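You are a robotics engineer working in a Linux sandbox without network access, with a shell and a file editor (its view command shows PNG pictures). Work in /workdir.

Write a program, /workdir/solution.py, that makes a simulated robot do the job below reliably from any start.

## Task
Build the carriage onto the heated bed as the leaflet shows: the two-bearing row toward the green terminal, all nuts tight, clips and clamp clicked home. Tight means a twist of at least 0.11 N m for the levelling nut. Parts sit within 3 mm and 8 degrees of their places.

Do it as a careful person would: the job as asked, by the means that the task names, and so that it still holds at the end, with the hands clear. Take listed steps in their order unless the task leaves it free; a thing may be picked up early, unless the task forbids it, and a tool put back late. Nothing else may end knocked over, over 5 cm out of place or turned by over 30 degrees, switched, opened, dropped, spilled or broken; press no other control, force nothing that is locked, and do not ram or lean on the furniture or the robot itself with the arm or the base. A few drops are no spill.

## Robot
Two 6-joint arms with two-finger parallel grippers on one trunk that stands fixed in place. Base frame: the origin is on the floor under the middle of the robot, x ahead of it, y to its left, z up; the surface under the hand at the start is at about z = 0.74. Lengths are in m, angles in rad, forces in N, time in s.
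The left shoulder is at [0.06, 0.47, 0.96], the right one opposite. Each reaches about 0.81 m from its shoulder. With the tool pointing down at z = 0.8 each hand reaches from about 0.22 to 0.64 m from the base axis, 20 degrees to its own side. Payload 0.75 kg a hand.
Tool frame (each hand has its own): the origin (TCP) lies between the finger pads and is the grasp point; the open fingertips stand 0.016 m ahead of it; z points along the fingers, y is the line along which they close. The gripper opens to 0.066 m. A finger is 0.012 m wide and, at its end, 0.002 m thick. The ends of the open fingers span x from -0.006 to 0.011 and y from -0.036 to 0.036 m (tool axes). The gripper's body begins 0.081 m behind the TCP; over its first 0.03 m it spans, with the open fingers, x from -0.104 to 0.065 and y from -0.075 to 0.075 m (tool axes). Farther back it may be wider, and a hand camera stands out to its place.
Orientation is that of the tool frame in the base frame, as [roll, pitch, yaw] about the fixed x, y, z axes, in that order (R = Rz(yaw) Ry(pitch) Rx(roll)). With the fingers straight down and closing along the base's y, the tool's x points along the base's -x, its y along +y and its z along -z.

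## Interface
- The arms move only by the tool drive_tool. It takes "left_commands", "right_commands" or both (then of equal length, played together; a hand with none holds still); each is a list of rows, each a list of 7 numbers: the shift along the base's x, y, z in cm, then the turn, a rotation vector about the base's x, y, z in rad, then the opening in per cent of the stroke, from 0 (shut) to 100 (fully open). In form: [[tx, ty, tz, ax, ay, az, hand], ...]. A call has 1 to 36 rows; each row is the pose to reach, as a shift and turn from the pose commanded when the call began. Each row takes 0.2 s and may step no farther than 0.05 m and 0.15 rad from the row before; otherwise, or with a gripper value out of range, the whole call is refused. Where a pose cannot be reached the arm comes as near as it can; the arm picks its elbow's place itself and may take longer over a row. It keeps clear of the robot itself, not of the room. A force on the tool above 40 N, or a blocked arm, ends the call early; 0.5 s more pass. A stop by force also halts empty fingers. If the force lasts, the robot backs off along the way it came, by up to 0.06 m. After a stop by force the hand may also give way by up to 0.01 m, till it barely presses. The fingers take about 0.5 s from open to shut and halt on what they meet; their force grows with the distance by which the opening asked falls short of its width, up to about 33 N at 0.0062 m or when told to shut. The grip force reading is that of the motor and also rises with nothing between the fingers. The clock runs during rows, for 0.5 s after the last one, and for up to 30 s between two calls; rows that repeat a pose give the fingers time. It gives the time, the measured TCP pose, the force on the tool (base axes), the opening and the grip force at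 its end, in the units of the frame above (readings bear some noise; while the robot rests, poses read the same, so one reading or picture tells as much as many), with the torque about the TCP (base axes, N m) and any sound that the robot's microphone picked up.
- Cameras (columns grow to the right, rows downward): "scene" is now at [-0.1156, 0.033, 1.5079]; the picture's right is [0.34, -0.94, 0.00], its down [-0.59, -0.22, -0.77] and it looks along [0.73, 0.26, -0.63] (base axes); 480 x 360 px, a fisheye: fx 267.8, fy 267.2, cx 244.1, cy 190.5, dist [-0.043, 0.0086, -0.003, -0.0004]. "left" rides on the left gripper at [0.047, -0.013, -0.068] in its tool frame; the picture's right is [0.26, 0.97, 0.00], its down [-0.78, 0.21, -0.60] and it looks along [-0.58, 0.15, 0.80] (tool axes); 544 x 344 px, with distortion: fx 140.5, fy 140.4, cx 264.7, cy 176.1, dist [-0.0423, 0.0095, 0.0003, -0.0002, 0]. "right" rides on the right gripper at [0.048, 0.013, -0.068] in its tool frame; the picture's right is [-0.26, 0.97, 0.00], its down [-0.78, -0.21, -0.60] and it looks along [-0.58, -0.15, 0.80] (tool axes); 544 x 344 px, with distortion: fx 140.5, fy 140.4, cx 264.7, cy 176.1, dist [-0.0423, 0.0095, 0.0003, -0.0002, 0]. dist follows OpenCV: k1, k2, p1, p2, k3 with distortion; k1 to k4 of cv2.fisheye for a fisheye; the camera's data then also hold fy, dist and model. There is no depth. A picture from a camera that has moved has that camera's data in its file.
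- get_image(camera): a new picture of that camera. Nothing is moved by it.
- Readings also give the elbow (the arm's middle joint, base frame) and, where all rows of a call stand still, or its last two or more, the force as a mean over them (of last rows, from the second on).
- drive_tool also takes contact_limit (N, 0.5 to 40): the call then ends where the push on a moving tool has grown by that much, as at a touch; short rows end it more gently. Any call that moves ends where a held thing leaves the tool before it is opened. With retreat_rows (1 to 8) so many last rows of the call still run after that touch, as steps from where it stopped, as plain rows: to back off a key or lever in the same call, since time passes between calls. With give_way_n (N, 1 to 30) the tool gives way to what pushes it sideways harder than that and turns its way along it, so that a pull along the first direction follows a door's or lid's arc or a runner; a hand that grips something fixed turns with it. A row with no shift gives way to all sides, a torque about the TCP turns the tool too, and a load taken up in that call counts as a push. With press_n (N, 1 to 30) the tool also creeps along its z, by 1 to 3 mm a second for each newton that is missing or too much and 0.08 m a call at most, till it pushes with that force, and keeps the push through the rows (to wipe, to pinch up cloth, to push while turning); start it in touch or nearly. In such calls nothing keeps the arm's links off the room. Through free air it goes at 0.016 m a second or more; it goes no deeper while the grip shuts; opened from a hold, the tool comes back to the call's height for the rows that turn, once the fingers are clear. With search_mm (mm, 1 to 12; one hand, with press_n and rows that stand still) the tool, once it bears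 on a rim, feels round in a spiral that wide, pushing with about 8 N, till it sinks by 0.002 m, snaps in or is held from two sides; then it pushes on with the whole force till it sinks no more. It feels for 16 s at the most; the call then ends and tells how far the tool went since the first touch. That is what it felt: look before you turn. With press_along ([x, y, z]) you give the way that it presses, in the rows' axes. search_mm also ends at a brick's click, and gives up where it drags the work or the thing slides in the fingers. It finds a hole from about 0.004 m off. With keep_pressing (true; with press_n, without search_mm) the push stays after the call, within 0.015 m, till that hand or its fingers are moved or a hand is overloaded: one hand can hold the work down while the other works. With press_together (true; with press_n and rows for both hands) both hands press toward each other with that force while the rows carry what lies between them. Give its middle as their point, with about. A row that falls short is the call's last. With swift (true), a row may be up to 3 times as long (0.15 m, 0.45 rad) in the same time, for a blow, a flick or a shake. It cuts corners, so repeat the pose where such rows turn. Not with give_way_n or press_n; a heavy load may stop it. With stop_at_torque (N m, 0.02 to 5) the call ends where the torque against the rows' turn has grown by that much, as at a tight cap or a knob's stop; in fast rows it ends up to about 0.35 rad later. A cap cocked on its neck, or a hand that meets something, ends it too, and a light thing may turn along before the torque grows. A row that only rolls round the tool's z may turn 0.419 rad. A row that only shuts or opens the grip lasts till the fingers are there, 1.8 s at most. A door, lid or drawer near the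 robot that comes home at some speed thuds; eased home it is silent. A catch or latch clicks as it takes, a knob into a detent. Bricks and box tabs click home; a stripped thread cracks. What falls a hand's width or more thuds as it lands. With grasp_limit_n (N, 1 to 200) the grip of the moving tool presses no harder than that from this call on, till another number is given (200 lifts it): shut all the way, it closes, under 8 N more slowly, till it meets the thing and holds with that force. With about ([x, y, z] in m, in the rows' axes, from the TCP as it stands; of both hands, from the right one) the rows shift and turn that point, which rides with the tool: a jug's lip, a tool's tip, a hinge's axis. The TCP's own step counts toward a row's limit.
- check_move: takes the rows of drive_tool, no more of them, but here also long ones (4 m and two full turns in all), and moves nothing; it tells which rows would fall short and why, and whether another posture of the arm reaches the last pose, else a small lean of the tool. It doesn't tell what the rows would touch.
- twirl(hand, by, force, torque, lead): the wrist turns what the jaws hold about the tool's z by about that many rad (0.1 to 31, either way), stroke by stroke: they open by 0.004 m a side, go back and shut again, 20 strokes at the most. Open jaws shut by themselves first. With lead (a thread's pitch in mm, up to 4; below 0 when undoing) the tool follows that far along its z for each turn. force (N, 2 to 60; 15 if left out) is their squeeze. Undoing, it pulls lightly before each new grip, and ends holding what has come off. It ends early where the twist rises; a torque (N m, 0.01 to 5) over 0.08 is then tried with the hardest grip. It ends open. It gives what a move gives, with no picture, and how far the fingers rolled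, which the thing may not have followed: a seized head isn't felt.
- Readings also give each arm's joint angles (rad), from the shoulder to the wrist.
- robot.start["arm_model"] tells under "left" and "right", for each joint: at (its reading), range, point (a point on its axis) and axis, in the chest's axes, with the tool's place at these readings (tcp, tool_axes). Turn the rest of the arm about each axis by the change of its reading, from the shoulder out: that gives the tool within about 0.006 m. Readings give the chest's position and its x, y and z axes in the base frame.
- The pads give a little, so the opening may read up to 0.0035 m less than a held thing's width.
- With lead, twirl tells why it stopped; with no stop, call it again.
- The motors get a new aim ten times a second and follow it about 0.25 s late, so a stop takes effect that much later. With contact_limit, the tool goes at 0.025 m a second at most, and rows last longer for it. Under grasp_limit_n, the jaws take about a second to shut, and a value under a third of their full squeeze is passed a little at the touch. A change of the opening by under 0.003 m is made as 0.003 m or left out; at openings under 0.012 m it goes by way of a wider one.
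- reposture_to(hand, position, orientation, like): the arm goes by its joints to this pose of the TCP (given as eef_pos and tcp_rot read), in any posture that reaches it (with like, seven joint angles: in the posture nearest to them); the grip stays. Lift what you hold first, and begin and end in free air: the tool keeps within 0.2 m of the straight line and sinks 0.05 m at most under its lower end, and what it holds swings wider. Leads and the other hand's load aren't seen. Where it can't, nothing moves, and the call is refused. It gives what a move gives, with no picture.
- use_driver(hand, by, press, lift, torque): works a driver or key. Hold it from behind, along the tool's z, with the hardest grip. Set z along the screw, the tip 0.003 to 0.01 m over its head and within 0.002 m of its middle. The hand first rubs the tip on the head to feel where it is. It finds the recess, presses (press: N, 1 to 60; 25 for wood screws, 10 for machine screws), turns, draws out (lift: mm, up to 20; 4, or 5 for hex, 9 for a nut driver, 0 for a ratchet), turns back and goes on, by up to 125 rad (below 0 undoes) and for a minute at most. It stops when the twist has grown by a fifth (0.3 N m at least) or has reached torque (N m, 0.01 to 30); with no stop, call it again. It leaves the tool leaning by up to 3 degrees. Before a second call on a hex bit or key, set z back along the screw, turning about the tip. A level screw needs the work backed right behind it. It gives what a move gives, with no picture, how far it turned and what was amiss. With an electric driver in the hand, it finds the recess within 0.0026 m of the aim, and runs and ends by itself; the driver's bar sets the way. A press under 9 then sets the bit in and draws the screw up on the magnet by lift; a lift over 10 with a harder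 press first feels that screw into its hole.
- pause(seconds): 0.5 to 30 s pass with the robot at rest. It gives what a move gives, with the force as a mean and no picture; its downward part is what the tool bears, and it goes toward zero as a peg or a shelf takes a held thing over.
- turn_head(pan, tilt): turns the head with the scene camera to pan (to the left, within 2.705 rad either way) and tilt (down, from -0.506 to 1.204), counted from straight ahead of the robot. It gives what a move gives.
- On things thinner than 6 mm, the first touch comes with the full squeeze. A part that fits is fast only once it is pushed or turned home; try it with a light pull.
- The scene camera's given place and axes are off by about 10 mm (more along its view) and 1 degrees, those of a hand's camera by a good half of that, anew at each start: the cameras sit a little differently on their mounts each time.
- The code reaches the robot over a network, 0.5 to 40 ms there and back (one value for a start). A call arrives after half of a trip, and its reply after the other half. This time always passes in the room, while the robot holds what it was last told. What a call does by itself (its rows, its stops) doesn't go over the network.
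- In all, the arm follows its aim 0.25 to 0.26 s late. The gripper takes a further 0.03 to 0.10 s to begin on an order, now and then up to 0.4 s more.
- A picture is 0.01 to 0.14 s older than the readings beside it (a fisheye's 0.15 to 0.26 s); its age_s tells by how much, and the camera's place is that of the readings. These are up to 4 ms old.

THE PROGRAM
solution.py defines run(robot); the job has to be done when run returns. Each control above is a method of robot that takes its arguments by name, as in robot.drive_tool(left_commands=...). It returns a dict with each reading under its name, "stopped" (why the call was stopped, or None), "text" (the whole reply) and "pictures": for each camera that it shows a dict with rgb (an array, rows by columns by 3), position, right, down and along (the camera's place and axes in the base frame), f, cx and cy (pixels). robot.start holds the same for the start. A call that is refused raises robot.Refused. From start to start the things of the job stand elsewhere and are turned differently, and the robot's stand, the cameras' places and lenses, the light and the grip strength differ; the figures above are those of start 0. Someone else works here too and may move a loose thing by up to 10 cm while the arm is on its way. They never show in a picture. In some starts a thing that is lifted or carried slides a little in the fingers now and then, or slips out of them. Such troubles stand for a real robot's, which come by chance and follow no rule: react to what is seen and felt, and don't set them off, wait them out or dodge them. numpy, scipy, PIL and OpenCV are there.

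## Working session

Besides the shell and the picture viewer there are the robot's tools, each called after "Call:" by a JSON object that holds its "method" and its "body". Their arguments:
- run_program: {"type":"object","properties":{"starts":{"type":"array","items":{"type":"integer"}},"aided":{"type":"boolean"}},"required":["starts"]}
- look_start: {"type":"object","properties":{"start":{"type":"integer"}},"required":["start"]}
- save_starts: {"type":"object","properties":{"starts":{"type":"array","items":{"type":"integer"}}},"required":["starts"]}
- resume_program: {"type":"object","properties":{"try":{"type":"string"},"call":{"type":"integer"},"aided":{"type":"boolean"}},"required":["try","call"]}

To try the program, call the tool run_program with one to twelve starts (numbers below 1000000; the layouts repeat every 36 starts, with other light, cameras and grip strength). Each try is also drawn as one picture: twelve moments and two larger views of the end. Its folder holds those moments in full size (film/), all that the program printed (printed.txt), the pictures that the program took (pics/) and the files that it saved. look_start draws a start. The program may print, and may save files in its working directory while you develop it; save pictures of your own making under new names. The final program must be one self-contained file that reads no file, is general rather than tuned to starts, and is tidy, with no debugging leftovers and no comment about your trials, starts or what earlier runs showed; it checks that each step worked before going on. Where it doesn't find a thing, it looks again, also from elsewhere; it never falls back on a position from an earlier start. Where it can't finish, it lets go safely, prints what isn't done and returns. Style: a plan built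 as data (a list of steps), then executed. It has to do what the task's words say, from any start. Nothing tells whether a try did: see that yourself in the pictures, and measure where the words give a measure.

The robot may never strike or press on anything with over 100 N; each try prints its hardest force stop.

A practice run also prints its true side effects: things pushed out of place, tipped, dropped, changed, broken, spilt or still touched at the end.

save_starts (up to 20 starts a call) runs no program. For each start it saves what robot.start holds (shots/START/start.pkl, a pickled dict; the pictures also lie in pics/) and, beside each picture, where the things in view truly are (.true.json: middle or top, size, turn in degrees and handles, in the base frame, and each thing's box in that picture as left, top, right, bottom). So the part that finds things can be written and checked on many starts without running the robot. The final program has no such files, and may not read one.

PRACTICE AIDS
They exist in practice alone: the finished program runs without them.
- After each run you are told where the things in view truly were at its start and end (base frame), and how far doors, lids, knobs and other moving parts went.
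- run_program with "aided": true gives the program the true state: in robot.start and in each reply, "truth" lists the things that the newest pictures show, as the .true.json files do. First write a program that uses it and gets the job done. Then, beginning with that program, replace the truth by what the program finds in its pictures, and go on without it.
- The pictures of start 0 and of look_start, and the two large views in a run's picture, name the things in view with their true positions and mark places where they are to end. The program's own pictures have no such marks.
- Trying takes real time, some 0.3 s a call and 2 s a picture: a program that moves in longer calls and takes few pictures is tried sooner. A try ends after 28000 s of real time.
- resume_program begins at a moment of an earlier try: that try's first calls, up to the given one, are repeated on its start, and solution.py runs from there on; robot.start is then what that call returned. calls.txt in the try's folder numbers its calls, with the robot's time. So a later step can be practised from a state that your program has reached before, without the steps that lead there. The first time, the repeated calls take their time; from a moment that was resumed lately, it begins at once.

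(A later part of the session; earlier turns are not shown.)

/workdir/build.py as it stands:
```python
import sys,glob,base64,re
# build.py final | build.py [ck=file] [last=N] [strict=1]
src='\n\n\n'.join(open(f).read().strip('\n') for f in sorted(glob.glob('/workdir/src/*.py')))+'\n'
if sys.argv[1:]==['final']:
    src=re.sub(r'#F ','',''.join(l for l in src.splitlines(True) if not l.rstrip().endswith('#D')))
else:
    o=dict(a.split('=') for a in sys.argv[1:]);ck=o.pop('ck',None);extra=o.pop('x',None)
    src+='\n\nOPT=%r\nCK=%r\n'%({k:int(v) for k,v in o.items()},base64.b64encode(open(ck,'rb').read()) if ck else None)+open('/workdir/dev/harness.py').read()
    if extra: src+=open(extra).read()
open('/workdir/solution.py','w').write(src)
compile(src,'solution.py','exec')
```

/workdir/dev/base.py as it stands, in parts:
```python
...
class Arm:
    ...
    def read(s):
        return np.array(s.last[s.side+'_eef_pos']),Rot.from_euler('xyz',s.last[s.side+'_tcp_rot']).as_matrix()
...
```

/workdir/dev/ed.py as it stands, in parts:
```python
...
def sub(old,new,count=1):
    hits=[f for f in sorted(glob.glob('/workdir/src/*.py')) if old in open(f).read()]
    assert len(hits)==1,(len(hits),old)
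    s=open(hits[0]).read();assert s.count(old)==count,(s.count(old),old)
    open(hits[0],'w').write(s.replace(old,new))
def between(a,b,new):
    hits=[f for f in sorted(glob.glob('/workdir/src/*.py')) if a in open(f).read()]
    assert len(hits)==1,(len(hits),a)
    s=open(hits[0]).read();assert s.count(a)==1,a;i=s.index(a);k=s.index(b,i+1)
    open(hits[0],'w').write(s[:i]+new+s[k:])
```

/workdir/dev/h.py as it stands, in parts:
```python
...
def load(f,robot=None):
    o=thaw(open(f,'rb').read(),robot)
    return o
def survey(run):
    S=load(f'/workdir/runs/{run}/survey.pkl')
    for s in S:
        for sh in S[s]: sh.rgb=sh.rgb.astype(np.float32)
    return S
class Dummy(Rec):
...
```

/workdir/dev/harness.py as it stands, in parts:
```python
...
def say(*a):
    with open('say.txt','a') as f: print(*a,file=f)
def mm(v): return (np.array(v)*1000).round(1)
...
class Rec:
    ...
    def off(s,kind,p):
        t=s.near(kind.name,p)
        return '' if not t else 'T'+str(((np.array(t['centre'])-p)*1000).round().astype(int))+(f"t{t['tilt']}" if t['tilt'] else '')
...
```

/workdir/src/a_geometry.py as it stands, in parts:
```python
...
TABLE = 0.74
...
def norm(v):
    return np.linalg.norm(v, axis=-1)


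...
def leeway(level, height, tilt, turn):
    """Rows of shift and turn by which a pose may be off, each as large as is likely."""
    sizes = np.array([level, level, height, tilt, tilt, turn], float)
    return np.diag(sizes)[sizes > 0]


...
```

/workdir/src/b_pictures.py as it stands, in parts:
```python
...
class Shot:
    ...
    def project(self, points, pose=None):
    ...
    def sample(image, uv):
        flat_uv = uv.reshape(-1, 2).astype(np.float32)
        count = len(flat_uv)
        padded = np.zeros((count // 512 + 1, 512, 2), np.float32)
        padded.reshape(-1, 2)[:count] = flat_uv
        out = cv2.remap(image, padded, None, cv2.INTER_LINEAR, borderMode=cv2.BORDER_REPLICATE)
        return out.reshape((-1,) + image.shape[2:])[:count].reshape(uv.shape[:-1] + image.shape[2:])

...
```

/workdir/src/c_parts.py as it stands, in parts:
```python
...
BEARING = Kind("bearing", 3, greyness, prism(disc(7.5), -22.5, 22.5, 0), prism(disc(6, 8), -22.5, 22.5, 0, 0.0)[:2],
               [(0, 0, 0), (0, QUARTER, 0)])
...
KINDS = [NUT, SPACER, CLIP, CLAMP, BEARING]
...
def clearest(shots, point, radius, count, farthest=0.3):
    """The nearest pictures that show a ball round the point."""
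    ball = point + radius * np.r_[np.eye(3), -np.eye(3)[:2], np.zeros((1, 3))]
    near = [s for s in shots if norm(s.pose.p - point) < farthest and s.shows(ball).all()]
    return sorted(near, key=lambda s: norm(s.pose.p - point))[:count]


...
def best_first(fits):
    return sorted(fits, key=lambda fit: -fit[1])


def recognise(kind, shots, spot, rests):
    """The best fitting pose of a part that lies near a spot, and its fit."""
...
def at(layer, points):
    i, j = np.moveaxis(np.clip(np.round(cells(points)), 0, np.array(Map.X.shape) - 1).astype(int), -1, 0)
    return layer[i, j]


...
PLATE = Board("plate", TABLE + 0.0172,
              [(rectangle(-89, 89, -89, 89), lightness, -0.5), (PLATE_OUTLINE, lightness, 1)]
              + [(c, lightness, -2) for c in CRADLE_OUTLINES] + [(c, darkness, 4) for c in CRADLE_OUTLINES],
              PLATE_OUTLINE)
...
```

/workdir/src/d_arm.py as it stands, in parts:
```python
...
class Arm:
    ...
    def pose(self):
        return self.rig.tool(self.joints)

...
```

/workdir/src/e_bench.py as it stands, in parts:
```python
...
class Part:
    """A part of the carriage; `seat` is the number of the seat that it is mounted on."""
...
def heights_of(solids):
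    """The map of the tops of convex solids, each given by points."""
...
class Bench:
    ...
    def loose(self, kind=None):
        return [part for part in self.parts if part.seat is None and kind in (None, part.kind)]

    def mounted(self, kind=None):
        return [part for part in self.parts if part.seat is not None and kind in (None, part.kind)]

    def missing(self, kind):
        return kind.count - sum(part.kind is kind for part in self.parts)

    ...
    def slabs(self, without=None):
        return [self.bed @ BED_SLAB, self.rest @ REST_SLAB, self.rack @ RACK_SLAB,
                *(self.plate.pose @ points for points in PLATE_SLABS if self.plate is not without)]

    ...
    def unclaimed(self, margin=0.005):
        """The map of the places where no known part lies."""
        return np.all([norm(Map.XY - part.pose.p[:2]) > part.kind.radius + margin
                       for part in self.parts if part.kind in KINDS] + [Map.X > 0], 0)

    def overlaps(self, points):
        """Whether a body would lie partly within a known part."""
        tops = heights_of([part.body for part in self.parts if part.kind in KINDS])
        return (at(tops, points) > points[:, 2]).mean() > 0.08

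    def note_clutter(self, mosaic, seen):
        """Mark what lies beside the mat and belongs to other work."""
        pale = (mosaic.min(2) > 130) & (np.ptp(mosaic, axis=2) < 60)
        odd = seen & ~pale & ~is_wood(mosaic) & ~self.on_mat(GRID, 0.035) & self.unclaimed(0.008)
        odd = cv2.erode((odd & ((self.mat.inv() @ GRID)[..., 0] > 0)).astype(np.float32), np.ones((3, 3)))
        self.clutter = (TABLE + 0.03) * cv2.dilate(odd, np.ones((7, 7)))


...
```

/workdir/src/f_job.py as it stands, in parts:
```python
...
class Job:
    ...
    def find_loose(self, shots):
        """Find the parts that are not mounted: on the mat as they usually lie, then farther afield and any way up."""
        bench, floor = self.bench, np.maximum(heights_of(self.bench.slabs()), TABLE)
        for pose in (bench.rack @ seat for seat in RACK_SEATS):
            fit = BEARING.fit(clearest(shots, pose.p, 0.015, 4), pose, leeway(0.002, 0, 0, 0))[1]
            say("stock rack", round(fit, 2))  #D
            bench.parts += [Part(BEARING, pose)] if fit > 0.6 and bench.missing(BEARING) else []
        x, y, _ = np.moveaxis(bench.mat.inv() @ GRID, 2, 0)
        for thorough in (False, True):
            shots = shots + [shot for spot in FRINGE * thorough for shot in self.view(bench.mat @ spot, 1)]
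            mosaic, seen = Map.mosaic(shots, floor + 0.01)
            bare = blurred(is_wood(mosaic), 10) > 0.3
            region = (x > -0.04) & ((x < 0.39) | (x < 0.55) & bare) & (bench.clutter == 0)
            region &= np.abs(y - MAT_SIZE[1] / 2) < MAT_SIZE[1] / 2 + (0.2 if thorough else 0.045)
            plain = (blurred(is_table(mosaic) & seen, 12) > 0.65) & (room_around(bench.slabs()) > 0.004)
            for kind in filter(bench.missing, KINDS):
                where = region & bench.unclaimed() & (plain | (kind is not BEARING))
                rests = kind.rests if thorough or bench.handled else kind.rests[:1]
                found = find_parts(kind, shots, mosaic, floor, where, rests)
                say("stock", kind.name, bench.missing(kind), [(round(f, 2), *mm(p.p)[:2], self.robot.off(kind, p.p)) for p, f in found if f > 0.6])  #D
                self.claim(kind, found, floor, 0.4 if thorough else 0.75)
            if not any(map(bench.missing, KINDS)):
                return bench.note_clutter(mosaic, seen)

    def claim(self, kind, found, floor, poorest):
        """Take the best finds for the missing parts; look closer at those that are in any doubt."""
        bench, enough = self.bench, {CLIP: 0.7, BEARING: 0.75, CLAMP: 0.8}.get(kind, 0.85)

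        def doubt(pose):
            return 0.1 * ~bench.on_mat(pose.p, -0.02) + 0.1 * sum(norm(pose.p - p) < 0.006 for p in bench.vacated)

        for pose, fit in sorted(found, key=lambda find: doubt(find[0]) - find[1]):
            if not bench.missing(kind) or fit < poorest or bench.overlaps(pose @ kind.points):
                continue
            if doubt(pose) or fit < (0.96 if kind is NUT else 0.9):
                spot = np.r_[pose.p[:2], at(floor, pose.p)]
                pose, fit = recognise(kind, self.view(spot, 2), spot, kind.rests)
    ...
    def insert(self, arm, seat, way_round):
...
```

```bash
cd /workdir && cat src/c_parts.py
```

```text
# ---------------------------------------------------------------- shapes of the small parts

def prism(section, low, high, axis=2, tone=1.0):
    """Faces (corners in mm, tone) of an anticlockwise section drawn out along an axis."""
    rings = [np.roll(np.c_[section, np.full(len(section), z)], axis + 1, 1) for z in (low, high)]
    sides = [np.array([rings[0][i - 1], rings[0][i], rings[1][i], rings[1][i - 1]]) for i in range(len(section))]
    return [(face, tone) for face in [rings[0][::-1], rings[1]] + sides]


def disc(radius, count=16):
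    a = np.arange(count) * 2 * np.pi / count
    return radius * np.c_[np.cos(a), np.sin(a)]


def rectangle(x0, x1, y0, y1):
    return np.array([[x0, y0], [x1, y0], [x1, y1], [x0, y1]], float)


def cloud(faces, step=3.0):
    """Points (m) along the faces' edges and diagonals."""
    lines = [(a, b) for face, _ in faces for i, a in enumerate(face) for b in (face[i - 1], face.mean(0))]
    points = np.concatenate([np.linspace(a, b, int(norm(b - a) / step) + 2) for a, b in lines])
    return points[np.unique(np.round(points / step * 1.5), axis=0, return_index=True)[1]] / 1000


def redness(rgb):
    return rgb[..., 0] - 1.35 * rgb[..., 1]


def tealness(rgb):
    r, g, b = np.moveaxis(rgb, -1, 0)
    return np.min([(g + b) / 2 - 1.45 * r, 4 * g - 3.6 * b, 10 * b - 5.6 * g], 0)


def yellowness(rgb):
    r, g, b = np.moveaxis(rgb, -1, 0)
    return np.minimum(r, 3 * g - 2 * r) - 1.5 * b


def greyness(rgb):
    r, g, b = np.moveaxis(rgb, -1, 0)
    return 4 * np.minimum(b - 0.76 * g, r - 0.84 * g)


class Kind:
    """A kind of small part: its faces and colour, and the ways it can lie on the table."""

    def __init__(self, name, count, colour, faces, marks, rests):
        self.name, self.count, self.colour = name, count, colour
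        self.points = cloud(faces)
        self.radius = norm(self.points).max()
        self.rests = [Pose(-(self.points @ R[2]).min() * UP, R) for R in map(rot_of, rests)]
        self.layers = np.r_[np.zeros(len(faces)), np.ones(len(marks))]
        faces, tones = zip(*(faces + marks))
        self.corners = np.concatenate(faces) / 1000
        self.splits = np.cumsum([len(face) for face in faces])[:-1]
        self.middles = np.array([face.mean(0) for face in faces]) / 1000
        normals = np.array([np.cross(face, np.roll(face, -1, 0)).sum(0) for face in faces])
        self.normals = normals / norm(normals)[:, None]
        matte = np.c_[np.ones(len(faces)), self.normals] * np.c_[list(tones)]
        shades = np.eye(len(faces)) if colour is greyness else matte
        self.paints = np.pad(np.c_[np.ones(len(faces)), shades], ((1, 0), (0, 0))).astype(np.float32)

    def draw(self, shot, pose, corner, size, fine=4):
        """The part in a window of a picture: per pixel its cover, then the terms of its shading."""
        rays = self.middles - pose.inv() @ shot.pose.p
        uv = np.round(((shot.project(pose @ self.corners) - corner + 0.5) * fine - 0.5) * 16).astype(np.int32)
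        outlines = np.split(uv, self.splits)
        labels = np.zeros((size[1] * fine, size[0] * fine), np.uint8)
        for i in np.argsort(self.layers - norm(rays)):
            if rays[i] @ self.normals[i] < 0:
                cv2.fillPoly(labels, [outlines[i]], int(i) + 1, cv2.LINE_8, 4)
        return cv2.resize(self.paints.take(labels, 0), tuple(size), interpolation=cv2.INTER_AREA)

    def fit(self, shots, pose, motions, stages=((2.0, 0.008), (1.2, 0.005), (0.7, 0.003), (0.7, 0.003))):
        """Move the pose until the drawn part matches the pictures; gives it and the agreement, 0 to 1."""
        x = np.zeros(len(motions))
        for blur, margin in stages:
            windows = [Window(self, shot, nudged(pose, x @ motions), blur, margin) for shot in shots]
            windows = [window for window in windows if window.shown > 0.3]
            if not windows:
                return pose, 0.0

            def errors(x):
                return np.concatenate([w.errors(nudged(pose, x @ motions)) for w in windows])

            steps = 0.0005 * blur / (norm(motions[:, :3]) + self.radius * norm(motions[:, 3:]))
            J = np.stack([(errors(x + e) - errors(x - e)) / 2 for e in np.diag(steps)], 1) / steps
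            change = np.linalg.solve(J.T @ J + 0.002 * np.eye(len(x)), -J.T @ errors(x) - 0.002 * x)
            x = x + np.clip(change, -4 * steps, 4 * steps)
        pose = nudged(pose, x @ motions)
        return pose, np.median([w.agreement(pose) for w in windows])


QUARTER = np.pi / 2
CLIP_SECTION = np.array([[14.5, -12], [14.5, 12], [-14.5, 12], [-14.5, -12], [-13, -12], [-11, -10], [-11, 8],
                         [11, 8], [11, -10], [13, -12]])
SPACER = Kind("spacer", 4, redness, prism(disc(7.5), -9, 9), prism(disc(2.75, 8), -9, 9, tone=0.1)[:2],
              [(0, 0, 0), (0, QUARTER, 0)])
NUT = Kind("nut", 4, redness, prism(disc(7), -8.5, -1.5) + prism(disc(18.9, 24), -1.5, 8.5),
           prism(disc(4, 8), -8.5, 8.5, tone=0.0)[:2], [(0, 0, 0), (0, QUARTER, 0), (0, np.pi, 0)])
BEARING = Kind("bearing", 3, greyness, prism(disc(7.5), -22.5, 22.5, 0), prism(disc(6, 8), -22.5, 22.5, 0, 0.0)[:2],
               [(0, 0, 0), (0, QUARTER, 0)])
CLIP = Kind("clip", 3, tealness, prism(CLIP_SECTION, -7, 7, 0), [],
            [(0, QUARTER, 0), (0, 0, 0), (0, np.pi, 0), (QUARTER, 0, 0)])
CLAMP = Kind("clamp", 1, yellowness, prism(rectangle(-15, 15, -6, 6), -9, 9),
             prism(rectangle(-9, 9, -3.5, 3.5), -9, 0, tone=0.4)[:1]
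             + prism(rectangle(-15, 15, -1.5, 1.5), 0, 9, tone=0.4)[1:2]
             + prism(rectangle(-1.5, 1.5, 2, 9), -15, 15, 0, 0.4)[:2],
             [(QUARTER, 0, 0), (0, 0, 0), (0, np.pi, 0), (0, QUARTER, 0)])
KINDS = [NUT, SPACER, CLIP, CLAMP, BEARING]


# ---------------------------------------------------------------- finding the small parts

def blurred(image, sigma):
    return cv2.GaussianBlur(image.astype(np.float32), (0, 0), sigma).reshape(image.shape)


class Window:
    """The surroundings of a part in one picture, to be compared with drawings of it."""

    def __init__(self, kind, shot, pose, blur, margin):
        uv = shot.project(pose @ kind.corners)
        margin = int(margin * shot.f[0] / norm(pose.p - shot.pose.p) + 3)
        self.kind, self.shot, self.blur = kind, shot, blur
        self.corner = np.clip(np.floor(uv.min(0)) - margin, 0, shot.size - 4).astype(int)
        end = np.clip(np.ceil(uv.max(0)) + margin + 1, self.corner + 4, shot.size).astype(int)
        self.size, cut = end - self.corner, np.s_[self.corner[1]:end[1], self.corner[0]:end[0]]
        hull = cv2.convexHull(np.round(uv - self.corner).astype(np.int32))
        inner = cv2.fillConvexPoly(np.zeros(self.size[::-1], np.uint8), hull, 1)
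        score = kind.colour(shot.rgb[cut])
        if kind is BEARING:
            self.image, around, seen = shot.rgb[cut], cv2.erode(1 - inner, np.ones((3, 3))), ~shot.hidden[cut]
        else:
            self.image, around = score[..., None], cv2.dilate(score, np.ones((3, 3))) < 0
            seen = ~shot.hidden[cut] | (cv2.erode(score, np.ones((3, 3))) > 12)
        weight = [blurred(around[..., None] * a, 2) + 1e-3 * blurred(around[..., None] * a, 9) for a in (self.image, 1)]
        self.back = weight[0] / (weight[1] + 1e-9)
        self.shown = (seen * inner).sum() / max(cv2.contourArea(hull), inner.sum(), 1)
        self.used = (seen & (cv2.polylines(inner, [hull], True, 1, 2 * margin) > 0))[..., None]
        self.energy = (self.compare(self.back) ** 2).sum()
        self.scale = np.sqrt(self.energy + 20 * self.used.sum() + 1)

    def compare(self, drawn):
        return blurred((np.maximum(drawn, 0) - np.maximum(self.image, 0)) * self.used, self.blur).ravel()

    def errors(self, pose):
        drawn = blurred(self.kind.draw(self.shot, pose, self.corner, self.size), 0.7 if self.kind is BEARING else 1.0)
        behind = (1 - drawn[..., :1]) * self.back
        used = self.used[..., 0] & (drawn[..., 0] > 0.3)
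        A = drawn[used, 1:].astype(float)
        shading = np.linalg.solve(A.T @ A + 0.5 * np.eye(A.shape[1]), A.T @ (self.image - behind)[used])
        return self.compare(drawn[..., 1:] @ shading + behind) / self.scale

    def agreement(self, pose):
        """The share of the picture that the drawing explains; a bearing takes any shade but the table's."""
        unexplained = self.energy / self.scale ** 2
        share = (unexplained - (self.errors(pose) ** 2).sum()) / max(unexplained, 0.7)
        if self.kind is BEARING:
            cover = self.kind.draw(self.shot, pose, self.corner, self.size)[..., 0] * self.used[..., 0]
            share *= min(1, cover[~is_table(self.image)].sum() / (0.65 * cover.sum() + 1e-9))
        return share


def clearest(shots, point, radius, count, farthest=0.3):
    """The nearest pictures that show a ball round the point."""
    ball = point + radius * np.r_[np.eye(3), -np.eye(3)[:2], np.zeros((1, 3))]
    near = [s for s in shots if norm(s.pose.p - point) < farthest and s.shows(ball).all()]
    return sorted(near, key=lambda s: norm(s.pose.p - point))[:count]


def sliding(kind, pose):
    """The motions that show in a part which lies on something level."""
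    spins = kind in (SPACER, NUT) and abs(pose.R[2, 2]) > 0.9 or kind is BEARING and abs(pose.R[2, 0]) > 0.9
    return leeway(0.01, 0, 0, 0 if spins else 0.3)


def best_first(fits):
    return sorted(fits, key=lambda fit: -fit[1])


def recognise(kind, shots, spot, rests):
    """The best fitting pose of a part that lies near a spot, and its fit."""
    shots, tried = clearest(shots, spot + rests[0].p, 0.7 * kind.radius, 4), [(Pose(spot) @ rests[0], 0.0)]
    for _ in range(2 * bool(shots)):
        for rest in rests:
            turns = 1 if len(sliding(kind, rest)) == 2 else 16
            centred = rest.shifted(-(rest @ kind.points).mean(0) * [1, 1, 0])
            poses = [Pose(spot, rot_z(a)) @ centred for a in np.arange(turns) * 2 * np.pi / turns]
            windows = [Window(kind, s, poses[0], 1.5, 0.012) for s in shots]
            poses.sort(key=lambda pose: -sum(w.agreement(pose) for w in windows))
            tried += [kind.fit(shots, pose, sliding(kind, rest)) for pose in poses[:3]]
        tried = best_first(kind.fit(shots, pose, sliding(kind, pose)) for pose, _ in best_first(tried)[:3])
        if not 0.5 < tried[0][1] < 0.93:
            break
        spot = np.r_[(tried[0][0] @ kind.points).mean(0)[:2], spot[2]]
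    return tried[0]


class Map:
    """A grid over the table, for pictures laid flat on a level plane."""

    STEP = 0.002
    X, Y = np.meshgrid(np.arange(0.16, 0.84, STEP), np.arange(-0.56, 0.56, STEP), indexing="ij")
    XY = np.dstack([X, Y])

    @staticmethod
    def mosaic(shots, z, farthest=0.3):
        """Each cell's median colour over the pictures that show it; the mat's colour where none does."""
        points = np.dstack([Map.XY, 0 * Map.X + z])
        layers = np.full((len(shots), *points.shape), 999, np.int16)
        for shot, layer in zip(shots, layers):
            near = norm(points - shot.pose.p) < np.minimum(farthest, 2.2 * (shot.pose.p[2] - z))
            near[near] = shot.shows(points[near])
            layer[near] = shot.sample(shot.rgb, shot.project(points[near])).round()
        layers.sort(0)
        count = (layers < 999).sum(0)[None]
        middle = sum(np.take_along_axis(layers, i, 0)[0] for i in ((count - 1) // 2, count // 2)) / 2
        return np.where(count[0] > 0, middle, MAT_COLOUR).astype(np.float32), count[0, ..., 0] > 0


GRID = np.dstack([Map.XY, 0 * Map.X + TABLE])


def at(layer, points):
    i, j = np.moveaxis(np.clip(np.round(cells(points)), 0, np.array(Map.X.shape) - 1).astype(int), -1, 0)
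    return layer[i, j]


def cells(points):
    return (points[..., :2] - Map.XY[0, 0]) / Map.STEP


def find_parts(kind, shots, mosaic, floor, region, rests):
    """Poses and fits of what looks like parts of a kind in a region of the map; best first."""
    blobs = blurred(np.clip(kind.colour(mosaic), 0, 30), 0.55 * kind.radius / Map.STEP) * region
    found = []
    for _ in range(kind.count + 8):
        if blobs.max() < (12 if kind is NUT else 1.5):
            break
        spot = np.dstack([Map.XY, floor]).reshape(-1, 3)[np.argmax(blobs)]
        blobs[norm(Map.XY - spot[:2]) < 1.5 * kind.radius] = 0
        found.append(recognise(kind, shots, spot, rests))
    return best_first(found)


# ---------------------------------------------------------------- the bed, the plate and the bearings' rack

SCREWS = np.array([[-0.07, -0.07, 0], [0.07, -0.07, 0], [0.07, 0.07, 0], [-0.07, 0.07, 0]])
CRADLES = np.array([[-0.03, 0.03, 0], [0.03, 0.03, 0], [0, -0.03, 0]])
TERMINAL = rectangle(-15, 15, 70, 82)
H_OUTLINE = np.array([[57, -47.5], [57, -83], [83, -83], [83, 83], [57, 83], [57, 47.5]])
CROSS_OUTLINE = np.array([[10, -11], [10, -4], [26, -4], [26, 4], [10, 4], [10, 11]])


def greenness(rgb):
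    r, g, b = np.moveaxis(rgb, -1, 0)
    return np.minimum(g - 1.7 * b, g - 1.5 * r)


def lightness(rgb):
    return np.clip(greyness(rgb) / 20, 0, 1) * np.clip((rgb[..., 1] - 85) / 25, 0, 1)


def darkness(rgb):
    return np.clip(greyness(rgb) / 8 + 0.5, 0, 1) * np.clip((115 - rgb[..., 1]) / 25, 0, 1)


class Board:
    """A flat thing: patches (outline in mm, colour test, weight) to find it by, and an outline to fit it by."""

    def __init__(self, name, top, patches, corners):
        self.name, self.top, self.patches, self.count = name, top, patches, 1
        self.edges = outline(np.c_[corners, np.zeros(len(corners))] / 1000, 0.012)

    def locate(self, mosaic, region):
        """The best matching place in a mosaic, or None."""
        tests = {test: test(mosaic).clip(0, 1).astype(np.float32) for _, test, _ in self.patches}
        best, half = (None, 0.0), 68
        for yaw in np.radians(np.arange(0, 360, 4)):
            stencils = {test: np.zeros((2 * half + 1,) * 2, np.float32) for test in tests}
            for corners, test, weight in self.patches:
                patch = (corners @ rot_z(yaw)[:2, :2].T / 1000 / Map.STEP + half)[:, ::-1]
                cv2.fillPoly(stencils[test], [np.round(patch * 16).astype(np.int32)], weight, cv2.LINE_8, 4)
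            total = sum(stencil.clip(0).sum() for stencil in stencils.values())
            fit = sum(cv2.filter2D(tests[t], -1, stencils[t], borderType=cv2.BORDER_CONSTANT) for t in tests)
            fit = fit * region / total
            if fit.max() > best[1]:
                best = (flat(*Map.XY.reshape(-1, 2)[np.argmax(fit)], yaw, self.top), fit.max())
        return best[0]

    def marks(self, shot, pose, reach):
        """Where the picture shows the edges that face away from the camera or lie right under it."""
        ends, world = in_view(shot, pose, self.edges, 0.26, 3)
        outward = np.cross(world[:, 1] - world[:, 0], pose.R[:, 2])
        facing = ((shot.pose.p - world[:, 0]) * outward).sum(1) / norm(outward) / norm(shot.pose.p - world[:, 0])
        keep = shot.shows(world).all(1)
        ends, world, facing = ends[keep], world[keep], facing[keep]
        colours, offsets, normal = shot.profiles(shot.rgb, world, reach)
        response = norm(gaussian_filter1d(np.sqrt(colours + 10), 1.5, axis=1, order=1))
        inner, outer = np.roll(colours, 5, 1), np.roll(colours, -5, 1)
        response *= lightness(inner) > 0.1 if self is PLATE else ~is_table(inner) & is_table(outer)
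        offset, height, _, found = peaks(response, offsets)
        weight = np.minimum(height / 0.6, 1) * np.where(facing < 0.1, 1, 0.25)
        k = found & (height > 0.2)
        return Marks(shot, ends[k].mean(1), world[k].mean(1), offset[k], normal[k], weight[k]), ends[k]

    def shown(self, shots, pose):
        """How many pieces of its edges the pictures show, along its x and along its y."""
        views = [(shot, *in_view(shot, pose, self.edges, 0.26, 3)) for shot in shots]
        return sum(ways_of(ends[shot.shows(world).all(1)]) for shot, ends, world in views)

    def fit(self, shots, pose, motions, fewest=0):
        """Move the pose until the edges match the pictures; gives it and the share of those in view that do.

        The poorer of the two directions counts, unless it has too few pieces in view.
        """
        def errors(x):
            return np.concatenate([m.errors(nudged(pose, x @ motions)) for m in marks])

        x = np.zeros(len(motions))
        for reach in (16, 9, 4, 2):
            marks, ends = zip(*(self.marks(shot, nudged(pose, x @ motions), reach) for shot in shots))
            if sum(map(len, ends)) < 8:
                return pose, 0.0
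            x = solve(errors, x, np.ones(len(x)), max(0.3, reach / 8), 4)
        found, matching = nudged(pose, x @ motions), np.concatenate(ends)[np.abs(errors(x)) < 0.6]
        self.last = marks  #D
        shown = self.shown(shots, found)
        return found, min((ways_of(matching) / np.maximum(shown, 4))[shown >= fewest], default=0.0)


def ways_of(ends):
    """How many pieces of line run along x and how many along y."""
    return (ends[:, 0, :2] != ends[:, 1, :2]).sum(0)


PLATE_OUTLINE = np.r_[H_OUTLINE, -H_OUTLINE]
CRADLE_OUTLINES = [np.r_[CROSS_OUTLINE, -CROSS_OUTLINE] + 1000 * c[:2] for c in CRADLES]
BED = Board("bed", TABLE + 0.003,
            [(rectangle(-96, 96, -96, 96), darkness, -1), (rectangle(-90, 90, -90, 90), darkness, 1),
             (TERMINAL, greenness, 10)],
            rectangle(-90, 90, -90, 90))
PLATE = Board("plate", TABLE + 0.0172,
              [(rectangle(-89, 89, -89, 89), lightness, -0.5), (PLATE_OUTLINE, lightness, 1)]
              + [(c, lightness, -2) for c in CRADLE_OUTLINES] + [(c, darkness, 4) for c in CRADLE_OUTLINES],
              PLATE_OUTLINE)
RACK = Board("rack", TABLE + 0.0045,
             [(rectangle(-68, 68, -34, 34), lightness, -1), (rectangle(-56, 56, -20, 20), lightness, 1)]
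             + [(rectangle(x - 7, x + 7, -22, 22), lightness, 1) for x in (-40, 0, 40)],
             rectangle(-56, 56, -20, 20))
```

```bash
cd /workdir && cat dev/h.py dev/ed.py dev/x_bdrop.py; ls runs/058_start158 | head -50; cat > /tmp/v5.py <<'EOF'
exec(open('/workdir/dev/h.py').read())
import glob
def gleam(shots,pose):
    out=[]
    for s in clearest(shots,pose.p,0.015,4):
        axis=pose.R[:,0];across=np.cross(axis,s.pose.p-pose.p);across/=norm(across)
        pts=pose.p+np.linspace(-0.018,0.018,7)[:,None,None]*axis+np.linspace(-0.008,0.008,17)[:,None]*across
        g=s.sample(s.rgb,s.project(pts.reshape(-1,3))).reshape(7,17,3).min(2)
        flank=np.maximum(np.minimum.accumulate(g,1),np.minimum.accumulate(g[:,::-1],1)[:,::-1])
        r=(g-flank).max(1)
        out.append(np.sort(r)[1])
    return np.round(out).astype(int).tolist()
for d in sorted(glob.glob('runs/058_start*')):
    try:
        j=load(d+'/ck1.pkl',Dummy())
    except Exception as e:
        print(d,e);continue
    j=j[0] if isinstance(j,tuple) else j
    shots=load(d+'/survey.pkl')
    shots=sum(shots.values(),[])
    for s in shots: s.rgb=s.rgb.astype(np.float32)
    print(d,[gleam(shots,p.pose) for p in j.bench.loose(BEARING)])
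EOF
python3 /tmp/v5.py
```

```text
"""load sources + harness for offline work"""
import sys,os;sys.path.insert(0,'/workdir/dev')
import m
G=m.__dict__;G['OPT']={};G['CK']=None;exec(open('/workdir/dev/harness.py').read(),G)
G['say']=print
globals().update({k:v for k,v in G.items() if not k.startswith('__')})
sys.path.insert(0,'/workdir');import tl,json
def load(f,robot=None):
    o=thaw(open(f,'rb').read(),robot)
    return o
def survey(run):
    S=load(f'/workdir/runs/{run}/survey.pkl')
    for s in S:
        for sh in S[s]: sh.rgb=sh.rgb.astype(np.float32)
    return S
class Dummy(Rec):
    def __init__(s,truth=()): s.truth=list(truth);s.n=0
def looks(run,job,lo=0,hi=1e9):
    out={}
    with open(f'/workdir/runs/{run}/looks.pkl','rb') as f:
        while 1:
            try: n,side,q,w,pic,truth=pickle.load(f)
            except EOFError: break
            if not lo<=n<=hi: continue
            arm=[a for a in job.arms if a.side==side][0]
            sh=Shot(pic,arm.rig.camera(q),q);sh.tool=arm.rig.tool(q);sh.side=side;sh.truth=truth;sh.width=w
            for sg in(-1,1): sh.hide(sh.tool@finger(w,sg))
            sh.balance(job.bench.mat);out[n]=sh
    return out
def job_of(run,k): return load(f'/workdir/runs/{run}/ck{k}.pkl',Dummy())[2]
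_job_of=job_of
def job_of(run,k):
    j=_job_of(run,k)
    for a in j.arms: a.__dict__.setdefault('failed',[]);a.__dict__.setdefault('trying',[])
    if j.bench: j.bench.__dict__.setdefault('clutter',np.zeros(Map.X.shape,np.float32));j.bench.__dict__.setdefault('handled',k>1);j.bench.__dict__.setdefault('vacated',[])
    return j
import glob
def sub(old,new,count=1):
    hits=[f for f in sorted(glob.glob('/workdir/src/*.py')) if old in open(f).read()]
    assert len(hits)==1,(len(hits),old)
    s=open(hits[0]).read();assert s.count(old)==count,(s.count(old),old)
    open(hits[0],'w').write(s.replace(old,new))
def between(a,b,new):
    hits=[f for f in sorted(glob.glob('/workdir/src/*.py')) if a in open(f).read()]
    assert len(hits)==1,(len(hits),a)
    s=open(hits[0]).read();assert s.count(a)==1,a;i=s.index(a);k=s.index(b,i+1)
    open(hits[0],'w').write(s[:i]+new+s[k:])

_ins=Job.insert
DROPS=[OPT['row']]
def _insert(s,arm,seat,way):
    if arm.load.kind is BEARING and DROPS:
        row=DROPS.pop()
        goal=above((s.bench.seat(BEARING,seat)@way)@arm.hold.inv())
        aims=arm.aims(arm.route(arm.pose,goal,0.03));say('rows',len(aims))
        rows=arm.rows(aims)
        for r in rows[len(rows)-row:]: r[6]=90
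        arm.take(s.robot.drive_tool(**{arm.side+'_commands':rows+rows[-1:]*2}));arm.aim=aims[-1].copy();arm.opening=0.06;arm.load=None
        s.robot.pause(seconds=3)
        raise Trouble('dropped')
    return _ins(s,arm,seat,way)
Job.insert=_insert
_fl=Job.find_loose
def _find_loose(s,shots):
    s.robot.keep('drop',(s,shots));say('truth',[(t['centre'],t['yaw'],t['tilt']) for t in s.robot.truth if 'linear' in t['name']])
    if OPT.get('stop'):
        s.robot.keep('close',s.view(s.bench.plate.pose.p,4));say('truth',[(t['centre'],t['yaw'],t['tilt']) for t in s.robot.truth if 'linear' in t['name']])
        s.robot.strict=1;raise Trouble('end')
    return _fl(s,shots)
Job.find_loose=_find_loose
calls.txt
ck0.pkl
ck1.pkl
ck10.pkl
ck11.pkl
ck12.pkl
ck13.pkl
ck14.pkl
ck15.pkl
ck16.pkl
ck17.pkl
ck18.pkl
ck19.pkl
ck2.pkl
ck20.pkl
ck21.pkl
ck22.pkl
ck23.pkl
ck3.pkl
ck4.pkl
ck5.pkl
ck6.pkl
ck7.pkl
ck8.pkl
ck9.pkl
film
film.png
looks.pkl
pics
printed.txt
say.txt
solution.py
survey.pklTraceback (most recent call last):
  File "/tmp/v5.py", line 22, in <module>
    print(d,[gleam(shots,p.pose) for p in j.bench.loose(BEARING)])
                                          ^^^^^^^
AttributeError: 'int' object has no attribute 'bench'
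```

```bash
cd /workdir && sed -i 's/j=j\[0\] if isinstance(j,tuple) else j/j=j[2]/' /tmp/v5.py && python3 /tmp/v5.py; sed -n 1,110p src/b_pictures.py
```

```text
runs/058_start154 [[121, 74, 122, 92], [99, 132, 63, 81], [150, 156, 118, 96]]
runs/058_start155 [[131, 129, 121, 114], [132, 119, 138, 112], [143, 130, 70, 149]]
runs/058_start156 [[151, 130, 156, 44], [134, 144, 57, 47], [137, 40, 145, 126]]
runs/058_start157 [[136, 149, 42, 88], [138, 115, 141, 104], [118, 107, 117, 110]]
runs/058_start158 [[142, 151, 132, 132], [135, 125, 118, 159], [167, 133, 134, 167]]
runs/058_start159 [[118, 124, 104, 115], [96, 111, 122, 88], [160, 126, 116, 127]]
runs/058_start160 [[94, 111, 101, 43], [95, 114, 106, 90], [111, 105, 109, 99]]
runs/058_start161 [[150, 135, 140, 49], [42, 134, 83, 120], [50, 189, 99, 133]]
runs/058_start162 [[145, 134, 106, 40], [159, 118, 33, 102], [155, 50, 104, 98]]
runs/058_start163 [[73, 170, 139, 152], [67, 135, 171, 125], [153, 140, 97, 123]]
runs/058_start164 [[168, 51, 66, 115], [149, 135, 41, 65], [126, 178, 79]]
runs/058_start165 [[104, 54, 83, 119], [104, 55, 50, 135], [167, 97, 130, 93]]
# ---------------------------------------------------------------- pictures

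MAT_SIZE = np.array([0.38, 0.58])
GRID_STEP, GRID_MARGIN = 0.05, 0.0046
MAT_COLOUR = np.array([78.0, 114.0, 84.0])


def is_mat(rgb):
    r, g, b = np.moveaxis(rgb + 1, -1, 0)
    return (g > 1.18 * r) & (g > 1.14 * b)


def is_wood(rgb):
    r, g, b = np.moveaxis(rgb, -1, 0)
    return (r > 1.05 * g) & (r < 1.6 * g) & (g > 1.25 * b) & (r > 120)


def is_table(rgb):
    return is_mat(rgb) | is_wood(rgb)


def given_pose(picture):
    u, _, v = np.linalg.svd(np.array([picture[k] for k in ("right", "down", "along")], float).T)
    return Pose(picture["position"], u @ v)


class Shot:
    """A picture with its lens and the camera's pose."""

    def __init__(self, picture, pose=None, joints=None):
        self.raw = np.asarray(picture["rgb"], np.uint8)
        self.rgb = self.raw.astype(np.float32)
        self.pose = pose or given_pose(picture)
        self.joints = joints
        self.fisheye = picture["model"] == "fisheye"
        self.f = np.array([picture["f"], picture["fy"]], float)
        self.c = np.array([picture["cx"], picture["cy"]], float) - 0.5
        self.dist = np.array(picture["dist"], float)
        self.size = np.array(self.raw.shape[1::-1])
        self.hidden = np.zeros(self.raw.shape[:2], bool)

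    def project(self, points, pose=None):
        pose = pose or self.pose
        c = (points - pose.p) @ pose.R
        n = np.clip(c[..., :2] / np.maximum(c[..., 2:], 1e-4), -4, 4)
        k, r2 = self.dist, (n * n).sum(-1, keepdims=True) + 1e-12
        if self.fisheye:
            a = np.arctan(np.sqrt(r2))
            n = n * a * (1 + k[0] * a ** 2 + k[1] * a ** 4 + k[2] * a ** 6 + k[3] * a ** 8) / np.sqrt(r2)
        else:
            p = k[[3, 2]]
            n = n * (1 + k[0] * r2 + k[1] * r2 ** 2 + 2 * (n * p).sum(-1, keepdims=True)) + p * r2
        return n * self.f + self.c

    def inside(self, uv, margin=2):
        return ((uv > margin) & (uv < self.size - 1 - margin)).all(-1)

    def hide(self, points):
        """Mark what a convex body covers."""
        points = points[((points - self.pose.p) @ self.pose.R)[:, 2] > 0.004]
        if len(points):
            mask, hull = self.hidden.astype(np.uint8), cv2.convexHull(np.round(self.project(points)).astype(np.int32))
            self.hidden = cv2.polylines(cv2.fillConvexPoly(mask, hull, 1), [hull], True, 1, 5) > 0

    def covered(self, bodies):
        """A copy in which these convex bodies are marked."""
        shot = copy(self)
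        for points in bodies:
            shot.hide(points)
        return shot

    def without(self, bodies):
        """A copy in which these convex bodies are marked and painted over."""
        shot = self.covered(bodies)
        shot.rgb = np.where((shot.hidden & ~self.hidden)[..., None], MAT_COLOUR.astype(np.float32), self.rgb)
        return shot

    def shows(self, points):
        uv = self.project(points)
        u, v = np.moveaxis(np.clip(np.round(uv), 0, self.size - 1).astype(int), -1, 0)
        return self.inside(uv) & ~self.hidden[v, u] & ((points - self.pose.p) @ self.pose.R[:, 2] > 0.01)

    @staticmethod
    def sample(image, uv):
        flat_uv = uv.reshape(-1, 2).astype(np.float32)
        count = len(flat_uv)
        padded = np.zeros((count // 512 + 1, 512, 2), np.float32)
        padded.reshape(-1, 2)[:count] = flat_uv
        out = cv2.remap(image, padded, None, cv2.INTER_LINEAR, borderMode=cv2.BORDER_REPLICATE)
        return out.reshape((-1,) + image.shape[2:])[:count].reshape(uv.shape[:-1] + image.shape[2:])

    def profiles(self, image, ends, reach, along=8):
        """Mean profiles of an image across short pieces of line, (n, 2, 3), from their left to their right."""
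        share = (np.arange(along)[:, None] + 0.5) / along
        uv = self.project(ends[:, :1] + share * (ends[:, 1:] - ends[:, :1]))
        way = uv[:, -1] - uv[:, 0]
        normal = way[:, ::-1] * [-1, 1] / (norm(way)[:, None] + 1e-9)
        offsets = np.arange(-reach - 3, reach + 3.01, 0.5)
        spots = uv[:, :, None] + normal[:, None, None] * offsets[:, None]
        return self.sample(image, spots).mean(1), offsets, normal

    def balance(self, mat):
        """Scale the colours so that the mat has its reference colour; False if it is hardly seen."""
        x, y = np.meshgrid(np.arange(0.02, 0.37, 0.006), np.arange(0.02, 0.57, 0.006))
        uv = self.project(mat @ np.c_[x.ravel(), y.ravel(), 0 * x.ravel()])
        uv = uv[self.inside(uv)]
        raw = self.raw.astype(np.float32)
        colours = self.sample(cv2.GaussianBlur(raw, (0, 0), 1.5), uv)
        r, g, b = colours.T
        green = colours[(g > 1.08 * r) & (g > 1.05 * b) & (g > 35) & (g < 2.4 * r) & (b > 0.55 * r)]
```

```bash
cd /workdir && rm -rf src_bak7 && cp -r src src_bak7 && python3 - <<'EOF'
import sys;sys.path.insert(0,'dev')
from ed import *
sub('''    return best_first(found)


''','''    return best_first(found)


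def gleam(shots, pose):
    """How much brighter than its flanks the ridge of a lying bearing shows, all along it."""
    ridges, axis = [0, 0], pose.R[:, 0]
    for shot in clearest(shots, pose.p, 0.015, 4):
        across = np.cross(axis, shot.pose.p - pose.p)
        points = np.linspace(-0.008, 0.008, 17)[:, None] * across / norm(across)
        points = points + np.linspace(-0.018, 0.018, 7)[:, None, None] * axis
        white = shot.sample(shot.rgb, shot.project(pose.p + points)).min(2)
        flanks = np.maximum(np.minimum.accumulate(white, 1), np.minimum.accumulate(white[:, ::-1], 1)[:, ::-1])
        ridges.append(np.sort((white - flanks).max(1))[1])
    return sorted(ridges)[-2]


def find_gleaming(shots, spots):
    """Poses and gleams of bearings that lie near these spots, on things of their own colour; best first."""
    found = [recognise(BEARING, shots, spot, BEARING.rests[:1]) for spot in spots]
    found = [BEARING.fit(clearest(shots, pose.p, 0.015, 4), pose, leeway(0.01, 0.01, 0, 0.3))
             for pose, fit in found if fit > 0.75 and gleam(shots, pose) > 60]
    return best_first((pose, gleam(shots, pose)) for pose, fit in found if fit > 0.8)


''')
sub('''            if not any(map(bench.missing, KINDS)):
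                return bench.note_clutter(mosaic, seen)
''','''            if not any(map(bench.missing, KINDS)):
                return bench.note_clutter(mosaic, seen)
        if bench.missing(BEARING) and bench.mounted(PLATE):
            self.search_carriage(shots, floor)

    def search_carriage(self, shots, floor):
        """Look for a bearing that has fallen onto the carriage."""
        bench = self.bench
        spots = bench.bed @ np.array(list(product(np.arange(-4, 5) * 0.02, np.arange(-4, 5) * 0.02, [0])))
        spots[:, 2] = at(floor, spots)
        for pose, shine in find_gleaming(shots, spots[at(bench.unclaimed(-0.01), spots)]):
            say("stock gleam", shine, mm(pose.p), self.robot.off(BEARING, pose.p))  #D
            if shine > 90 and bench.missing(BEARING) and not bench.overlaps(pose @ BEARING.points):
                bench.parts.append(Part(BEARING, pose))
''')
EOF
cat dev/m.py | head -20
cat > /tmp/v6.py <<'EOF'
exec(open('/workdir/dev/h.py').read())
T={'059':(0.376,-0.032,0.773,-4),'060':(0.33,-0.077,0.773,16),'062':(0.394,-0.003,0.782,-176),'061':(0.39,-0.11,0.762,0)}
for r in sys.argv[1:]:
    t=T[r]
    j,shots=load(f'runs/{r}_start158/drop.pkl',Dummy())
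    for s in shots: s.rgb=s.rgb.astype(np.float32)
    b=j.bench;floor=np.maximum(heights_of(b.slabs()),TABLE)
    j.robot.off=lambda kind,p:mm(p-np.array(t[:3]))
    t0=time.time();n=len(b.parts)
    j.search_carriage(shots,floor)
    print(r,t,time.time()-t0,[(mm(p.pose.p),np.degrees(p.pose.yaw)) for p in b.parts[n:]])
EOF
(python3 /tmp/v6.py 059 062 > /tmp/o1 2>&1 &) ; python3 /tmp/v6.py 060 061; sleep 15; cat /tmp/o1
```

```text
import sys,pickle,os
import glob
for _f in sorted(glob.glob('/workdir/src/*.py')): exec(compile(open(_f).read(),_f,'exec'))
np.set_printoptions(precision=4,suppress=True,linewidth=160)
def shots005():
    f='/tmp/s005.pkl'
    if not os.path.exists(f):
        import t_cal
        d,P,rigs,shots,mat,share,cov,m0=t_cal.load('005_start0',0)
        out={s:[(e[5],sh.pose.p,sh.pose.R,sh.joints) for e,sh in zip([e for e in P if e[1]==s],shots[s])] for s in shots}
        pickle.dump((out,(mat.p,mat.R)),open(f,'wb'))
    out,m=pickle.load(open(f,'rb'));mat=Pose(*m)
    S={s:[Shot(p,Pose(a,b),q) for p,a,b,q in out[s]] for s in out}
    for s in S:
        for sh in S[s]: sh.balance(mat)
    return S,mat
def ortho(shot,frame,x0,x1,y0,y1,res,z=0,grid=10,gain=1.0,gamma=1.0):
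    """mm; picture right = frame x, up = frame y"""
    xs=np.arange(x0,x1,res);ys=np.arange(y1,y0,-res)
    X,Y=np.meshgrid(xs,ys);P=frame@(np.dstack([X,Y,0*X+z])/1000)
stock gleam 127.1723 [330.8 -76.3 772. ] [ 0.8  0.7 -1. ]
stock gleam 124.65906 [330.8 -76.3 772. ] [ 0.8  0.7 -1. ]
stock gleam 105.83728 [327.9 -76.8 773.5] [-2.1  0.2  0.5]
060 (0.33, -0.077, 0.773, 16) 85.53852367401123 [(array([330.8, -76.3, 772. ]), -74.03941710528547)]
061 (0.39, -0.11, 0.762, 0) 85.86561179161072 []
stock gleam 184.92969 [377.  -31.3 771.1] [ 1.   0.7 -1.9]
stock gleam 179.85059 [377.3 -31.5 770.8] [ 1.3  0.5 -2.2]
stock gleam 179.13135 [377.3 -31.6 770.7] [ 1.3  0.4 -2.3]
059 (0.376, -0.032, 0.773, -4) 83.96049499511719 [(array([377. , -31.3, 771.1]), 85.74157483493141)]
stock gleam 145.51172 [394.1  -1.8 776. ] [ 0.1  1.2 -6. ]
stock gleam 122.19986 [407.4  -2.4 767.5] [ 13.4   0.6 -14.5]
062 (0.394, -0.003, 0.782, -176) 87.00668501853943 [(array([394.1,  -1.8, 776. ]), 93.62910106754123)]
```

```bash
cd /workdir && for r in 059 060 061 062; do grep -h "^OPT" runs/${r}_start158/solution.py; head -c 300 runs/${r}_start158/say.txt | head -3; done; python3 - <<'EOF'
import sys;sys.path.insert(0,'dev')
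from ed import *
between('def find_gleaming','\n\n# ------','''def find_gleaming(shots, spots):
    """Poses and gleams of bearings that lie near these spots, on things of their own colour; best first."""
    found = []
    for spot in spots:
        pose, fit = recognise(BEARING, shots, spot, BEARING.rests[:1])
        if fit > 0.75 and gleam(shots, pose) > 60:
            near, propped = clearest(shots, pose.p, 0.015, 4), pose
            for _ in range(3):
                propped, better = BEARING.fit(near, propped, leeway(0.01, 0.01, 0, 0.3))
            pose, fit = (propped, better) if propped.p[2] > pose.p[2] + 0.003 else (pose, fit)
            found += [(pose, gleam(shots, pose))] if fit > 0.8 else []
    return best_first(found)
''')
EOF
(python3 /tmp/v6.py 059 > /tmp/o1 2>&1 &) ; python3 /tmp/v6.py 062; sleep 5; cat /tmp/o1
```

```text
OPT={'row': 2, 'stop': 1, 'last': 19}
== 17 lay in bearing 2 call 605 t 0 real 0
[605] take bearing right [ 366.  -215.3  752. ] 0.07 leans 0.0 -0.2
  [608] hover 0.88 [-0.7 -0.4  0. ] T[-1 -2  0]t90
OPT={'row': 3, 'stop': 1, 'last': 19}
== 17 lay in bearing 2 call 605 t 0 real 0
[605] take bearing right [ 366.  -215.3  752. ] 0.07 leans 0.0 -0.2
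  [608] hover 0.86 [-0.5 -0.7  0. ] T[-2 -2  0]t90
OPT={'row': 4, 'stop': 1, 'last': 19}
== 17 lay in bearing 2 call 605 t 0 real 0
[605] take bearing right [ 366.  -215.3  752. ] 0.07 leans 0.0 -0.2
  [608] hover 0.88 [-0.7 -0.8  0. ] T[-1 -2  0]t90
OPT={'row': 1, 'stop': 1, 'last': 19}
== 17 lay in bearing 2 call 605 t 0 real 0
[605] take bearing right [ 366.  -215.3  752. ] 0.07 leans 0.0 -0.2
  [608] hover 0.89 [-0.5 -0.7  0. ] T[-1 -2  0]t90
stock gleam 169.23413 [395.5  -2.  781.1] [ 1.5  1.  -0.9]
stock gleam 93.51636 [407.7  -1.9 772.5] [13.7  1.1 -9.5]
062 (0.394, -0.003, 0.782, -176) 86.61572194099426 [(array([395.5,  -2. , 781.1]), 93.66208407095259)]
stock gleam 180.36743 [377.  -31.  772.5] [ 1.   1.  -0.5]
stock gleam 177.29004 [377.4 -31.2 772.5] [ 1.4  0.8 -0.5]
stock gleam 176.11462 [375.9 -29.8 772.5] [-0.1  2.2 -0.5]
059 (0.376, -0.032, 0.773, -4) 85.09489846229553 [(array([377. , -31. , 772.5]), 85.76275548407021)]
```

```bash
cd /workdir && python3 build.py ck=runs/058_start158/ck17.pkl row=2 last=19 x=dev/x_bdrop.py
```

```text
(no output)
```

Call:
{"method": "resume_program", "body": {"try": "058_start158", "call": 605, "aided": true}}

```text
start 158: the program ran to its end; ended at 1345 s after 196 calls; force stops 0; side effects: none; picture: runs/063_start158/film.png
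truly, at the start (base frame, m): heated bed middle [0.559, -0.021, 0.76], turned -82.0 degrees; carriage plate middle [0.553, 0.191, 0.762], turned -94.0 degrees; silicone spacer middle [0.416, 0.092, 0.749], turned 112.0 degrees; silicone spacer middle [0.306, 0.181, 0.749], turned 58.0 degrees; silicone spacer middle [0.369, 0.005, 0.749], turned -61.0 degrees; silicone spacer middle [0.33, 0.051, 0.749], turned -29.0 degrees; linear bearing middle [0.326, -0.22, 0.752], turned -174.0 degrees; linear bearing middle [0.366, -0.217, 0.752], turned -174.0 degrees; linear bearing middle [0.406, -0.213, 0.752], turned -174.0 degrees; levelling nut middle [0.589, -0.276, 0.748], turned -30.0 degrees; levelling nut middle [0.632, -0.357, 0.748], turned 98.0 degrees; levelling nut middle [0.342, -0.081, 0.748], turned 171.0 degrees; levelling nut middle [0.579, -0.178, 0.748], turned -161.0 degrees; bearing clip middle [0.463, -0.282, 0.747], turned -64.0 degrees; bearing clip middle [0.443, -0.156, 0.747], turned 108.0 degrees; bearing clip middle [0.354, -0.312, 0.747], turned 10.0 degrees
truly, at the end (base frame, m): heated bed middle [0.367, -0.007, 0.76], turned -86.0 degrees; carriage plate middle [0.367, -0.006, 0.77], turned -86.0 degrees; silicone spacer middle [0.292, 0.059, 0.753], turned 95.0 degrees; silicone spacer middle [0.442, -0.071, 0.753], turned -11.0 degrees; silicone spacer middle [0.432, 0.068, 0.753], turned -114.0 degrees; linear bearing middle [0.337, -0.007, 0.777], turned -176.0 degrees; linear bearing middle [0.399, -0.033, 0.777], turned -178.0 degrees; linear bearing middle [0.395, 0.025, 0.777], turned 5.0 degrees; levelling nut middle [0.442, -0.071, 0.774], turned 15.0 degrees; levelling nut middle [0.292, 0.058, 0.774], turned 127.0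 degrees; levelling nut middle [0.432, 0.068, 0.774], turned -1.0 degrees; levelling nut middle [0.303, -0.082, 0.774], turned -3.0 degrees; bearing clip middle [0.463, -0.282, 0.747], turned -64.0 degrees; bearing clip middle [0.354, -0.312, 0.747], turned 10.0 degrees; belt clamp middle [0.398, 0.173, 0.746], turned -94.0 degrees; bearing cradle middle [0.362, -0.219, 0.745], turned -84.0 degrees
lay in bearing 2: dropped
lay in bearing 3: no way was found to move a bearing
```

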